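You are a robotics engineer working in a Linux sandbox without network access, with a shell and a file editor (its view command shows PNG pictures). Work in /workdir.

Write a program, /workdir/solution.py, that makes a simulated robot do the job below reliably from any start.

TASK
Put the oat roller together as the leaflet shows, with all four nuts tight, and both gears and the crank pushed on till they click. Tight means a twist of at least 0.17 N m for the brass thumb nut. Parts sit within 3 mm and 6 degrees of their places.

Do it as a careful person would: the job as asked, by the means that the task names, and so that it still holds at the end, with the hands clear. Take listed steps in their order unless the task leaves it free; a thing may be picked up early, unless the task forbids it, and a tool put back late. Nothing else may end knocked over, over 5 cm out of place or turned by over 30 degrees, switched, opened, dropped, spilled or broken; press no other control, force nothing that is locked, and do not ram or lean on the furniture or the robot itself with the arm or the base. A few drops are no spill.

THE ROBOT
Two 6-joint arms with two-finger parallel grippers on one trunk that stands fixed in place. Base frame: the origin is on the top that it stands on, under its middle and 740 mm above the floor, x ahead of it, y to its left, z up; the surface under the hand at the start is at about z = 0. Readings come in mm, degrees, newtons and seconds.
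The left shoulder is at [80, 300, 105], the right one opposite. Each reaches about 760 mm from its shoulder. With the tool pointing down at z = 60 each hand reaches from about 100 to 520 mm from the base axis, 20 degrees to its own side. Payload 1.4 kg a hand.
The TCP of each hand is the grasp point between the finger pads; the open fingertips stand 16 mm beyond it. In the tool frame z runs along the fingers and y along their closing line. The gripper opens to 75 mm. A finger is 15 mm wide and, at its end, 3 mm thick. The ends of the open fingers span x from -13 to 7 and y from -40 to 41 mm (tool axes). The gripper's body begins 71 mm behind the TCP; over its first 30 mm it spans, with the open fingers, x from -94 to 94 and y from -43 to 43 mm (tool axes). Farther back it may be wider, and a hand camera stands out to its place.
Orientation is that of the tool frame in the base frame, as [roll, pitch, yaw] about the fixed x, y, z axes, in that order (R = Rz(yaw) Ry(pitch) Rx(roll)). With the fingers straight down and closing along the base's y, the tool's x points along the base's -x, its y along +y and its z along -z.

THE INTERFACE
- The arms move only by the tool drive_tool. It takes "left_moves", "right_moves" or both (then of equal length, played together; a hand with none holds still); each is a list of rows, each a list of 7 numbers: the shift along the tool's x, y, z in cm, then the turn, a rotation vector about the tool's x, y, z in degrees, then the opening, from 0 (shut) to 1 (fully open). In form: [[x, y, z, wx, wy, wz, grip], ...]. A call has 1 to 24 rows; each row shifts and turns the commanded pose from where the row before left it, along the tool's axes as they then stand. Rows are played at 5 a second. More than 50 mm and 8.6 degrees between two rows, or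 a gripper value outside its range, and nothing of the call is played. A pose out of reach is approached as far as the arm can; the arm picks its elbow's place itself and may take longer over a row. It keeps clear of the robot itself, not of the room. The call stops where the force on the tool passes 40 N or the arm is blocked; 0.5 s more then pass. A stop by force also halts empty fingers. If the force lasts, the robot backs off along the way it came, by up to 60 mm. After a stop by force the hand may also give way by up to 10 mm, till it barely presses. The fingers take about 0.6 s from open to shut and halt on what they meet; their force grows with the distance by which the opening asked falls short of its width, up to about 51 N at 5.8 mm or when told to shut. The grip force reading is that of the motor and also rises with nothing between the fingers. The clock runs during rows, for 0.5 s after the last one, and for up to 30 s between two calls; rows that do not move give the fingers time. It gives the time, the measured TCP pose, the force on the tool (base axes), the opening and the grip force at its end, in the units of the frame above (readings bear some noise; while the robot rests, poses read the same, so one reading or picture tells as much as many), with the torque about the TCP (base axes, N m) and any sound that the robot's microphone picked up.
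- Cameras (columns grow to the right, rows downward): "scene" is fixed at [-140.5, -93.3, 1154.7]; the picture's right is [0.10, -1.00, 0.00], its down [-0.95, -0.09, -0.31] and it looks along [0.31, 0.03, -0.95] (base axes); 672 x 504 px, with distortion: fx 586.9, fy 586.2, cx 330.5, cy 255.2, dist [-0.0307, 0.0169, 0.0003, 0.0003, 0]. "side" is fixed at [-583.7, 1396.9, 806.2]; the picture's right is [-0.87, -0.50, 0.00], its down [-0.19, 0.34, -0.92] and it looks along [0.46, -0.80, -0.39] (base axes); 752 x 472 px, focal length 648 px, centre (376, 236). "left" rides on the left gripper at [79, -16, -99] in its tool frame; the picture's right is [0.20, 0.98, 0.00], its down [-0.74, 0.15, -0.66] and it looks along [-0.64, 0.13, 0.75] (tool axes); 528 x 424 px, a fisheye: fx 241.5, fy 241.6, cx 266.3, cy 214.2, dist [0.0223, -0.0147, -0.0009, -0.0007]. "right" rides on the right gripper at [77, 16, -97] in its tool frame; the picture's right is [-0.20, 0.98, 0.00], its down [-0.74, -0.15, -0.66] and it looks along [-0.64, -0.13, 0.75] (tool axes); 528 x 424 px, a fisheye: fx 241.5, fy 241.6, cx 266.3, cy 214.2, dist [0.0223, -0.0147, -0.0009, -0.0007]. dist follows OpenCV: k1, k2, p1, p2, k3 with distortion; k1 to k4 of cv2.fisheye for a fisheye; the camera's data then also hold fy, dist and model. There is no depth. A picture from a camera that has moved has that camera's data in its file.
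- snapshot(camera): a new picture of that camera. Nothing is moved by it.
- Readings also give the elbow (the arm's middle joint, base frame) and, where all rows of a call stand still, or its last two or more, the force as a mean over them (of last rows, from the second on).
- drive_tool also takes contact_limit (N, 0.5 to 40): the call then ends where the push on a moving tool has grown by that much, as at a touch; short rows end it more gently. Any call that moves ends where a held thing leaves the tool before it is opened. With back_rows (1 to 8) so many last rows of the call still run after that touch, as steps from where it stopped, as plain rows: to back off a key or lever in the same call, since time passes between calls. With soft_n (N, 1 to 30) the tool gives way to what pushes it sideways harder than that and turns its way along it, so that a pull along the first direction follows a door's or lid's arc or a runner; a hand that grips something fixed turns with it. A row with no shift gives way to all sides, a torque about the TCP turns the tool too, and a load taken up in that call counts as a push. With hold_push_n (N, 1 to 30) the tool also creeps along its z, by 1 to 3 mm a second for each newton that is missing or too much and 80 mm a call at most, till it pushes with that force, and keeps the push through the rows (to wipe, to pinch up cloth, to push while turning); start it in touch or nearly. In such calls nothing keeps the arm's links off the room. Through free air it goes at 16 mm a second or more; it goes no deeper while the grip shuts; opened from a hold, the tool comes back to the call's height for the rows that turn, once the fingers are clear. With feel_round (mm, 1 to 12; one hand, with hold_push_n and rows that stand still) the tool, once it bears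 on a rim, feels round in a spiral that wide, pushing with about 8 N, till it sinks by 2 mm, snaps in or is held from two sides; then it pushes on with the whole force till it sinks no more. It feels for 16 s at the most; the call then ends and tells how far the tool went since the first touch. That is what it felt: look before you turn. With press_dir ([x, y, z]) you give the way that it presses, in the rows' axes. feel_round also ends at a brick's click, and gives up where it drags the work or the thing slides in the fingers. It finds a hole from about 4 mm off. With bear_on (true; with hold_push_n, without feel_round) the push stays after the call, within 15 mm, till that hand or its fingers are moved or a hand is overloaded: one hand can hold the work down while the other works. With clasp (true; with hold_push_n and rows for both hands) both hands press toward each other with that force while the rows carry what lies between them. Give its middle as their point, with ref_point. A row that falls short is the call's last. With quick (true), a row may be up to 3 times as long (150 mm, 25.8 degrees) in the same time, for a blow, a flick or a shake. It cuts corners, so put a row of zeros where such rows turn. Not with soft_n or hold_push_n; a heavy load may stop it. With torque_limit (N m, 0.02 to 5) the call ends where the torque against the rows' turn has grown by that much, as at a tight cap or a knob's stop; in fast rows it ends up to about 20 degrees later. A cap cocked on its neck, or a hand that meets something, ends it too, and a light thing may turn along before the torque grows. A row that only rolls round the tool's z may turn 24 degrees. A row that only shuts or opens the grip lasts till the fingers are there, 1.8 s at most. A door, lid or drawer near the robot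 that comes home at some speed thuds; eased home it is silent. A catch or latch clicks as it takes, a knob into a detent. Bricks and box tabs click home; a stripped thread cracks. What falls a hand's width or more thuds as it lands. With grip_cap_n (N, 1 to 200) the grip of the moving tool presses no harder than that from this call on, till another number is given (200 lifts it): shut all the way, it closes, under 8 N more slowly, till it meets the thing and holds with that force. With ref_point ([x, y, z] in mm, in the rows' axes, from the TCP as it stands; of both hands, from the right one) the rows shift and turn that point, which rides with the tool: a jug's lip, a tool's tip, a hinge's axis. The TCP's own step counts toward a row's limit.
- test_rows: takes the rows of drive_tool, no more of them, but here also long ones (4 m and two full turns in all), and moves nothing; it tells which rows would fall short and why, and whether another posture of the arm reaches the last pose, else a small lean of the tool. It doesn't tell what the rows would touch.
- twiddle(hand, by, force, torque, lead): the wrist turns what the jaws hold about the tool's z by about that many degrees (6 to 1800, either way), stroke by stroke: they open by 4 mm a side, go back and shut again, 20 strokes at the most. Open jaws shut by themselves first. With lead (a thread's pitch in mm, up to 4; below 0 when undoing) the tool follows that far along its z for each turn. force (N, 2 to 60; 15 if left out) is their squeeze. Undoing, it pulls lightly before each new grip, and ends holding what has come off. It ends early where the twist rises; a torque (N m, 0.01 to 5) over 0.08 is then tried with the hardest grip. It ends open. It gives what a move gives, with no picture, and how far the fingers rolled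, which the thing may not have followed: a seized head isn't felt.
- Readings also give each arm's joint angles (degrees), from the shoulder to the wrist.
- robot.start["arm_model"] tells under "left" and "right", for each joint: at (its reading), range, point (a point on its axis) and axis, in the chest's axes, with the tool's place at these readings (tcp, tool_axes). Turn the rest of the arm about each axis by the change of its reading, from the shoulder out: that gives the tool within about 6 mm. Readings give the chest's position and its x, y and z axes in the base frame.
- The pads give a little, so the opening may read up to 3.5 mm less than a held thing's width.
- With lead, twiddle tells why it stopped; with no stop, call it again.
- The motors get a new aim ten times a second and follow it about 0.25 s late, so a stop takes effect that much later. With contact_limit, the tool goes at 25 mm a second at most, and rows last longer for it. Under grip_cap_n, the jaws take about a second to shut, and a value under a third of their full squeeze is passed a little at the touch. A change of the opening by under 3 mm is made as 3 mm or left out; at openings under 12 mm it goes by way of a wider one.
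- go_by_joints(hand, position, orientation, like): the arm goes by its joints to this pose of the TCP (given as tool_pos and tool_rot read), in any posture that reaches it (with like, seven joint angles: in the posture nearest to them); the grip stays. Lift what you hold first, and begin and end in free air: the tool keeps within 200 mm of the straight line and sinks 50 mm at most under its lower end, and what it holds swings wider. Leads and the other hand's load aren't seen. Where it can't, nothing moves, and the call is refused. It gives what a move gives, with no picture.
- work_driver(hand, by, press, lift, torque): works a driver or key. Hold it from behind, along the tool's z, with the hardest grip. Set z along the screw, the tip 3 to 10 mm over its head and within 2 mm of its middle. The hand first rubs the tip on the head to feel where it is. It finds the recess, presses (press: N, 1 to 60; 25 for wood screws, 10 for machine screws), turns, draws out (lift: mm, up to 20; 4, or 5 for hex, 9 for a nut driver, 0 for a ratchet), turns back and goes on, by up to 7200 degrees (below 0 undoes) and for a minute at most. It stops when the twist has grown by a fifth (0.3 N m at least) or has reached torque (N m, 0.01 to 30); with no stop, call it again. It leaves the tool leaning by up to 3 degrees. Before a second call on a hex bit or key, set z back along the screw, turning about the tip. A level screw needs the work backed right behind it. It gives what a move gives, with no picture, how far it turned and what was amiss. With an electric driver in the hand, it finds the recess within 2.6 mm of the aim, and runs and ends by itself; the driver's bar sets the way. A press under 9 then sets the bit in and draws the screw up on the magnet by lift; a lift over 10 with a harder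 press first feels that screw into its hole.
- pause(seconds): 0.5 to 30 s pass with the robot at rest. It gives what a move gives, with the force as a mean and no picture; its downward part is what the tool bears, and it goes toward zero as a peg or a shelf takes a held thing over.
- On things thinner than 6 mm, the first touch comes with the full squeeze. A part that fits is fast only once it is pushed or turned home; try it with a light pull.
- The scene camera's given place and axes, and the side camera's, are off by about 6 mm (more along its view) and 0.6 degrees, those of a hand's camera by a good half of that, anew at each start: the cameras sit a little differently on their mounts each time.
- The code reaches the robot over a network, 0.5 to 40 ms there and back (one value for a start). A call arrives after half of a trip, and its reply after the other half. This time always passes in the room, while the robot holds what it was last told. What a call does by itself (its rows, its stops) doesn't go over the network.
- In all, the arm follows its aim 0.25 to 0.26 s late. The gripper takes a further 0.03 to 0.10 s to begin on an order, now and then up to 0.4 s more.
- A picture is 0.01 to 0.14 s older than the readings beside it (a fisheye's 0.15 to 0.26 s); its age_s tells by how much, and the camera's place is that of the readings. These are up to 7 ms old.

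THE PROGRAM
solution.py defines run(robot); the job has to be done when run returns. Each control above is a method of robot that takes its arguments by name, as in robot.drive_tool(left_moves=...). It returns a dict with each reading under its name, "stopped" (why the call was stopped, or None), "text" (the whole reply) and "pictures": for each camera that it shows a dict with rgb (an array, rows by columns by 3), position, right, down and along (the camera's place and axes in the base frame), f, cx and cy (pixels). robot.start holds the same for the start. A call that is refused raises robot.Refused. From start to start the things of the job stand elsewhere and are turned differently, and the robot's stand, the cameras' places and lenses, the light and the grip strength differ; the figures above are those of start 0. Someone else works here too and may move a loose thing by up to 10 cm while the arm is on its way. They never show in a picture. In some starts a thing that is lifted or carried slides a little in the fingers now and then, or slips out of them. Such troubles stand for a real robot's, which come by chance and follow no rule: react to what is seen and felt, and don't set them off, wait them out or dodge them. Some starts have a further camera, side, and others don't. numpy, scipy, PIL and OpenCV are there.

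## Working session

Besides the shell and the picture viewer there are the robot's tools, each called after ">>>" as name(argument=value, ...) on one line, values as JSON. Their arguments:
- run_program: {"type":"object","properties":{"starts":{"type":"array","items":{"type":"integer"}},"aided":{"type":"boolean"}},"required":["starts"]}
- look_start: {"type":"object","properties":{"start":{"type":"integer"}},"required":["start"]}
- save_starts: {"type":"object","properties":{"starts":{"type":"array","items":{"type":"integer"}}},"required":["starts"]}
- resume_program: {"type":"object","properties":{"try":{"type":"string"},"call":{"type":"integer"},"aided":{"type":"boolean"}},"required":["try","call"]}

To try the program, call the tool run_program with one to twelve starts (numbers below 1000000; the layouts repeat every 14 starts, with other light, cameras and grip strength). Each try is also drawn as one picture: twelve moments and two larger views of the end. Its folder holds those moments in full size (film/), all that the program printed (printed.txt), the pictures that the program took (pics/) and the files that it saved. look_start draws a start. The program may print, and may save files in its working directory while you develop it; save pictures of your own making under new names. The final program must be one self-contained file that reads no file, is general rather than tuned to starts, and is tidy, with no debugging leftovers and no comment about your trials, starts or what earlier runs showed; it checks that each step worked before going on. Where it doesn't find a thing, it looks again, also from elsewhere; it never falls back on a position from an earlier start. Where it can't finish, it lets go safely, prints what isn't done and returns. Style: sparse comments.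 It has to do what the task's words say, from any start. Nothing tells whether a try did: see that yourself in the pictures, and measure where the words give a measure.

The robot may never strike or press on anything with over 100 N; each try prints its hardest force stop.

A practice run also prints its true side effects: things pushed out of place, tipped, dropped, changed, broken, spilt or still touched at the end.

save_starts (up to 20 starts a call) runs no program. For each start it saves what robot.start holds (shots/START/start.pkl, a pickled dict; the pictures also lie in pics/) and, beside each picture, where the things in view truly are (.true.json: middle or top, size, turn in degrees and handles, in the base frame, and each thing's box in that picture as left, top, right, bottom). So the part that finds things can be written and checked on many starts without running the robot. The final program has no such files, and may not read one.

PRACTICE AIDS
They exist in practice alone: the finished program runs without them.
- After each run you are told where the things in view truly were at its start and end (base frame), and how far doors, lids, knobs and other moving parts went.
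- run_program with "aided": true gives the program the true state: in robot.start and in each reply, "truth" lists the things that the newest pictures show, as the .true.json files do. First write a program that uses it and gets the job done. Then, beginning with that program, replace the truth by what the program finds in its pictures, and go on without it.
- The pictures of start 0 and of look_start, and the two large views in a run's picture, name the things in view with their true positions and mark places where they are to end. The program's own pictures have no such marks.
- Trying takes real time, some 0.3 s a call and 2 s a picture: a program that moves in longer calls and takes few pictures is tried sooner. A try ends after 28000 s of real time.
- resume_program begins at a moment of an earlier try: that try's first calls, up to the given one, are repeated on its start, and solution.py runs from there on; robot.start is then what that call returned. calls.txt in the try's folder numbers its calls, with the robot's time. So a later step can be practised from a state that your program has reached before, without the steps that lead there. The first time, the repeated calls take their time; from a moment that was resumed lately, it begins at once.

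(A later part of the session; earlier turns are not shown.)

>>> run_program(starts=[14,16,18,19], aided=true)

```text
start 14: the program ran to its end; ended at 1163 s after 535 calls; force stops 0; side effects: none; picture: runs/027_start14/film.png
truly, at the start (base frame, mm): oat roller base middle [205.0, -101.0, 62.0], turned 3.0 degrees; side frame middle [300.0, 202.0, 41.0], turned -70.0 degrees; bearing bar middle [394.0, 218.0, 11.0], turned -4.0 degrees; side frame middle [124.0, 23.0, 41.0], turned 73.0 degrees; bearing bar middle [230.0, 408.0, 11.0], turned -134.0 degrees; fluted roller middle [275.0, -310.0, 26.0], turned -169.0 degrees; black roller middle [333.0, -292.0, 26.0], turned -169.0 degrees; oat hopper middle [429.0, -135.0, 38.0], turned 166.0 degrees; hopper lid middle [290.0, -485.0, 17.0], turned -42.0 degrees; flake box middle [473.0, 33.0, 20.0], turned -166.0 degrees; brass gear middle [190.0, -245.0, 6.0], turned 75.0 degrees; white gear middle [477.0, -321.0, 6.0], turned 146.0 degrees; roller crank middle [127.0, -444.0, 11.0], turned 2.0 degrees; brass thumb nut middle [343.0, 98.0, 8.0], turned 111.0 degrees; brass thumb nut middle [253.0, 102.0, 8.0], turned 91.0 degrees; brass thumb nut middle [256.0, 324.0, 8.0], turned 29.0 degrees
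truly, at the end (base frame, mm): oat roller base middle [205.0, -101.0, 62.0], turned 3.0 degrees; side frame middle [451.0, -129.0, 41.0], turned 100.0 degrees; bearing bar middle [510.0, 239.0, 11.0], turned -1.0 degrees; side frame middle [95.0, -69.0, 30.0], turned -177.0 degrees; bearing bar middle [132.0, 22.0, 8.0], turned 21.0 degrees; fluted roller middle [275.0, -310.0, 26.0], turned -169.0 degrees; black roller middle [333.0, -292.0, 26.0], turned -169.0 degrees; oat hopper middle [167.0, 112.0, 33.0], turned -50.0 degrees; hopper lid middle [290.0, -485.0, 17.0], turned -42.0 degrees; flake box middle [390.0, 295.0, 20.0], turned -122.0 degrees; brass gear middle [62.0, 5.0, 14.0], turned -55.0 degrees; white gear middle [348.0, -34.0, 6.0], turned 42.0 degrees; roller crank middle [370.0, -218.0, 11.0], turned 159.0 degrees; brass thumb nut middle [343.0, 98.0, 8.0], turned 111.0 degrees; brass thumb nut middle [254.0, 102.0, 8.0], turned 95.0 degrees; brass thumb nut middle [256.0, 324.0, 8.0], turned 29.0 degrees

start 16: the program ran to its end; ended at 1033 s after 488 calls; force stops 0; side effects: oat pan is still touched; picture: runs/027_start16/film.png
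truly, at the start (base frame, mm): oat roller base middle [230.0, -333.0, 62.0], turned -63.0 degrees; side frame middle [411.0, -301.0, 41.0], turned 164.0 degrees; bearing bar middle [491.0, 61.0, 11.0], turned -33.0 degrees; side frame middle [162.0, -134.0, 41.0], turned 101.0 degrees; bearing bar middle [190.0, -7.0, 11.0], turned -65.0 degrees; fluted roller middle [274.0, -544.0, 26.0], turned 172.0 degrees; black roller middle [334.0, -545.0, 26.0], turned 172.0 degrees; oat hopper middle [528.0, -543.0, 38.0], turned 63.0 degrees; hopper lid middle [464.0, -728.0, 17.0], turned 178.0 degrees; flake box middle [448.0, -84.0, 20.0], turned 50.0 degrees; brass gear middle [54.0, -605.0, 6.0], turned -77.0 degrees; white gear middle [103.0, -523.0, 6.0], turned -141.0 degrees; roller crank middle [206.0, -777.0, 11.0], turned 5.0 degrees; brass thumb nut middle [300.0, -186.0, 8.0], turned -15.0 degrees; brass thumb nut middle [330.0, -20.0, 8.0], turned 141.0 degrees; brass thumb nut middle [157.0, 86.0, 8.0], turned 179.0 degrees
truly, at the end (base frame, mm): oat roller base middle [230.0, -333.0, 62.0], turned -63.0 degrees; side frame middle [467.0, -365.0, 8.0], turned 65.0 degrees; bearing bar middle [491.0, 61.0, 11.0], turned -33.0 degrees; side frame middle [290.0, -70.0, 8.0], turned -50.0 degrees; bearing bar middle [226.0, 116.0, 11.0], turned -160.0 degrees; fluted roller middle [274.0, -544.0, 26.0], turned 172.0 degrees; black roller middle [334.0, -545.0, 26.0], turned 172.0 degrees; oat hopper middle [374.0, 69.0, 38.0], turned 40.0 degrees; hopper lid middle [464.0, -728.0, 17.0], turned 178.0 degrees; flake box middle [107.0, -180.0, 30.0], turned 84.0 degrees; brass gear middle [517.0, -122.0, 6.0], turned -83.0 degrees; white gear middle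 [120.0, -601.0, 6.0], turned -131.0 degrees; roller crank middle [94.0, 91.0, 11.0], turned -69.0 degrees; brass thumb nut middle [300.0, -186.0, 8.0], turned -15.0 degrees; brass thumb nut middle [286.0, 213.0, 11.0], turned -66.0 degrees; brass thumb nut middle [158.0, 87.0, 8.0], turned 176.0 degrees

start 18: the program ran to its end; ended at 1059 s after 498 calls; force stops 0; side effects: none; picture: runs/027_start18/film.png
truly, at the start (base frame, mm): oat roller base middle [277.0, -183.0, 62.0], turned 179.0 degrees; side frame middle [112.0, -100.0, 41.0], turned 9.0 degrees; bearing bar middle [287.0, 168.0, 11.0], turned -1.0 degrees; side frame middle [475.0, 261.0, 41.0], turned 5.0 degrees; bearing bar middle [337.0, 17.0, 11.0], turned -103.0 degrees; fluted roller middle [233.0, -394.0, 26.0], turned -180.0 degrees; black roller middle [293.0, -386.0, 26.0], turned -180.0 degrees; oat hopper middle [517.0, -214.0, 38.0], turned 57.0 degrees; hopper lid middle [502.0, -442.0, 17.0], turned 65.0 degrees; flake box middle [463.0, -86.0, 20.0], turned -94.0 degrees; brass gear middle [249.0, -666.0, 6.0], turned -7.0 degrees; white gear middle [368.0, -297.0, 6.0], turned 129.0 degrees; roller crank middle [170.0, -580.0, 11.0], turned -16.0 degrees; brass thumb nut middle [201.0, 253.0, 8.0], turned -12.0 degrees; brass thumb nut middle [540.0, 17.0, 8.0], turned 107.0 degrees; brass thumb nut middle [312.0, 274.0, 8.0], turned -173.0 degrees
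truly, at the end (base frame, mm):

start 19: the program ran to its end; ended at 1188 s after 591 calls; force stops 0; side effects: none; picture: runs/027_start19/film.png
truly, at the start (base frame, mm): oat roller base middle [322.0, -45.0, 62.0], turned -84.0 degrees; side frame middle [128.0, -88.0, 41.0], turned -92.0 degrees; bearing bar middle [193.0, 460.0, 11.0], turned 100.0 degrees; side frame middle [495.0, 232.0, 41.0], turned -171.0 degrees; bearing bar middle [375.0, 371.0, 11.0], turned 146.0 degrees; fluted roller middle [283.0, -274.0, 26.0], turned -146.0 degrees; black roller middle [329.0, -235.0, 26.0], turned -146.0 degrees; oat hopper middle [513.0, -103.0, 38.0], turned 162.0 degrees; hopper lid middle [477.0, -357.0, 17.0], turned -170.0 degrees; flake box middle [328.0, 190.0, 20.0], turned -1.0 degrees; brass gear middle [95.0, -161.0, 6.0], turned 26.0 degrees; white gear middle [309.0, -497.0, 6.0], turned 122.0 degrees; roller crank middle [173.0, -416.0, 11.0], turned 16.0 degrees; brass thumb nut middle [254.0, 171.0, 8.0], turned -136.0 degrees; brass thumb nut middle [129.0, 36.0, 8.0], turned 114.0 degrees; brass thumb nut middle [518.0, 418.0, 8.0], turned -179.0 degrees
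truly, at the end (base frame, mm): oat roller base middle [322.0, -45.0, 62.0], turned -84.0 degrees; side frame middle [128.0, -88.0, 41.0], turned -92.0 degrees; bearing bar middle [500.0, 423.0, 11.0], turned 37.0 degrees; side frame middle [313.0, 234.0, 41.0], turned -140.0 degrees; bearing bar middle [375.0, 371.0, 11.0], turned 146.0 degrees; fluted roller middle [283.0, -274.0, 26.0], turned -146.0 degrees; black roller middle [329.0, -235.0, 26.0], turned -146.0 degrees; oat hopper middle [483.0, 42.0, 38.0], turned -81.0 degrees; hopper lid middle [477.0, -358.0, 17.0], turned -170.0 degrees; flake box middle [169.0, 113.0, 20.0], turned 79.0 degrees; brass gear middle [95.0, -161.0, 6.0], turned 26.0 degrees; white gear middle [588.0, -225.0, 6.0], turned 66.0 degrees; roller crank middle [450.0, -222.0, 11.0], turned -44.0 degrees; brass thumb nut middle [254.0, 171.0, 8.0], turned -136.0 degrees; brass thumb nut middle [129.0, 36.0, 8.0], turned 114.0 degrees; brass thumb nut middle [470.0, 369.0, 8.0], turned 83.0 degrees
```

```bash
cd /workdir; ls; ls runs | tail -8; wc -l src/*.py; cat e_drop.py
```

```text
ba1.pkl
ba1.py
ba2.pkl
ba2.py
ba_lib.py
col.py
dev.py
dims.py
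e.py
e_drop.py
e_far.py
e_roll.py
ed.py
exp_lib.py
fd.py
fing.py
fit1.py
fs.py
kin1.py
kin2.py
kin3.py
layouts.pkl
lg.sh
lib0.py
m1.py
m2.py
m3.py
m4.py
mall.sh
mem.py
mem1.py
mem2.py
mk.sh
mkx.sh
mock.py
mont.py
more
mr.py
ov.py
ov2.py
pics
plot.py
rep.sh
runs
seatpaths.pkl
shots
solution.py
src
st2.py
start0
stoptest.py
sv.py
t1.py
t2.py
t3.py
t4.py
tr.py
truthpose.py
v
vw.py
026_start58
026_start62
026_start68
026_start79
027_start14
027_start16
027_start18
027_start19
   235 src/a_geom.py
   153 src/b_shape.py
    67 src/c_view.py
   133 src/d_parts.py
   473 src/e_world.py
   287 src/g_plan.py
   337 src/h_find.py
   145 src/h_marm.py
   150 src/i_a_scout.py
   352 src/i_job.py
   271 src/j_move.py
   264 src/k_haul.py
   391 src/l_job.py
    95 src/z_dev.py
  3353 total


def truth_of(job, thing):
    r = job.robot.snapshot(camera='scene')
    near = [t for t in r.get('truth') or [] if KIND.get(t['name']) == thing.kind]
    log('TRUTH', thing.kind, 'believed', np.round(thing.middle), np.round(-thing.pose[2, :3], 2), [(t['centre'], t['yaw'], t['tilt']) for t in near])
    return near


def drop(job, thing, rng):
    way = job.lay_hold(thing)[0]
    job.pick(thing, way)
    arm = way.arm
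    stops, cost = job.stops(thing, (), thing.stood)
    P = apply(stops, thing.shape.middle)
    room = floor_map(Room(arm, alone=True).points)(P)
    spot = P[np.argmax(np.minimum(room, 110) + np.minimum(job.inside_table(P), 130) - beyond(reach_of(arm, P), 250, 420))]
    G = []
    for _ in range(400):
        a = rng.uniform(0, 360)
        T = rz(a) @ ry(rng.uniform(35, 80)) @ rz(rng.uniform(0, 360)) @ pose(thing.stood[:3, :3])
        T = moved(T, spot - apply(T, thing.shape.middle))
        G.append(moved(T, (rng.uniform(45, 85) - apply(T, thing.shape.hull)[:, 2].min()) * UP) @ inv(thing.rel))
    G = np.array(G)
    c, i = Room(arm, alone=True).best(G[:, None], rng.random(len(G)), 75, 200)
    job.go(arm, arm.joints_for(G[i])[0])
    log('DROP', thing.kind, np.round(thing.middle), np.round(-thing.pose[2, :3], 2))
    arm.load = 0
    arm.fingers(75)
    job.robot.pause(seconds=2)
    with suppress(Trouble):
        arm.lose()
    arm.retreat()
    for a in job.arms: job.park(a)
    truth_of(job, thing)


def run(robot):
    robot = Counter(robot)
    job = Job(robot)
    shots, old = [], Scout.find
    def find(self, things, sh, area, least=0.66):
        ok = old(self, things, sh, area, least)
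        if len(things) == 1: log('  rest', np.round(-things[0].pose[2, :3], 2))
        return ok
    Scout.find = find
    Chart.tried = lambda s, kind, colour, edges, match, T: match > 0.45 and job.table is not None and log('     cand', kind, np.round([0.4 * colour + edges + 0.6 * match, colour, edges, match], 2), np.round(apply(T, shape_of(kind).middle)), np.round(-T[2, :3], 1), round(yaw_of(T)))
    job.persist(job.survey)
    rng = np.random.default_rng(int(abs(robot.start['left_tool_pos'][0] * 1000 + robot.start['right_tool_pos'][1] * 77)))
    order = ['nut', 'frame', 'bar', 'nut', 'hopper', 'frame', 'nut', 'white gear', 'bar', 'crank', 'box', 'brass gear']
    k0 = int(rng.integers(4)) * 3 * 0
    for kind in order[k0:] + order[:k0]:
        if time.time() - T0 > 1900: break
        try:
            job.review()
            things = [t for t in job.loose(kind) if not has_toppled(t) and job.pick_ways(t)]
            if not things: continue
            thing = things[0]
            checkpoint(job, 'drop%d' % Counter.n)
            drop(job, thing, rng)
            for k in range(5):
                job.review()
                truth_of(job, thing)
                if not has_toppled(thing) or not job.right(thing): break
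            log('RESULT', kind, 'toppled' if has_toppled(thing) else 'upright', k)
        except Exception as trouble:
            job.free_hands(trouble)
            for t in job.world.things:
                if t.lost and 'not found' in str(trouble): job.world.things.remove(t)
    job.stand_back()
```

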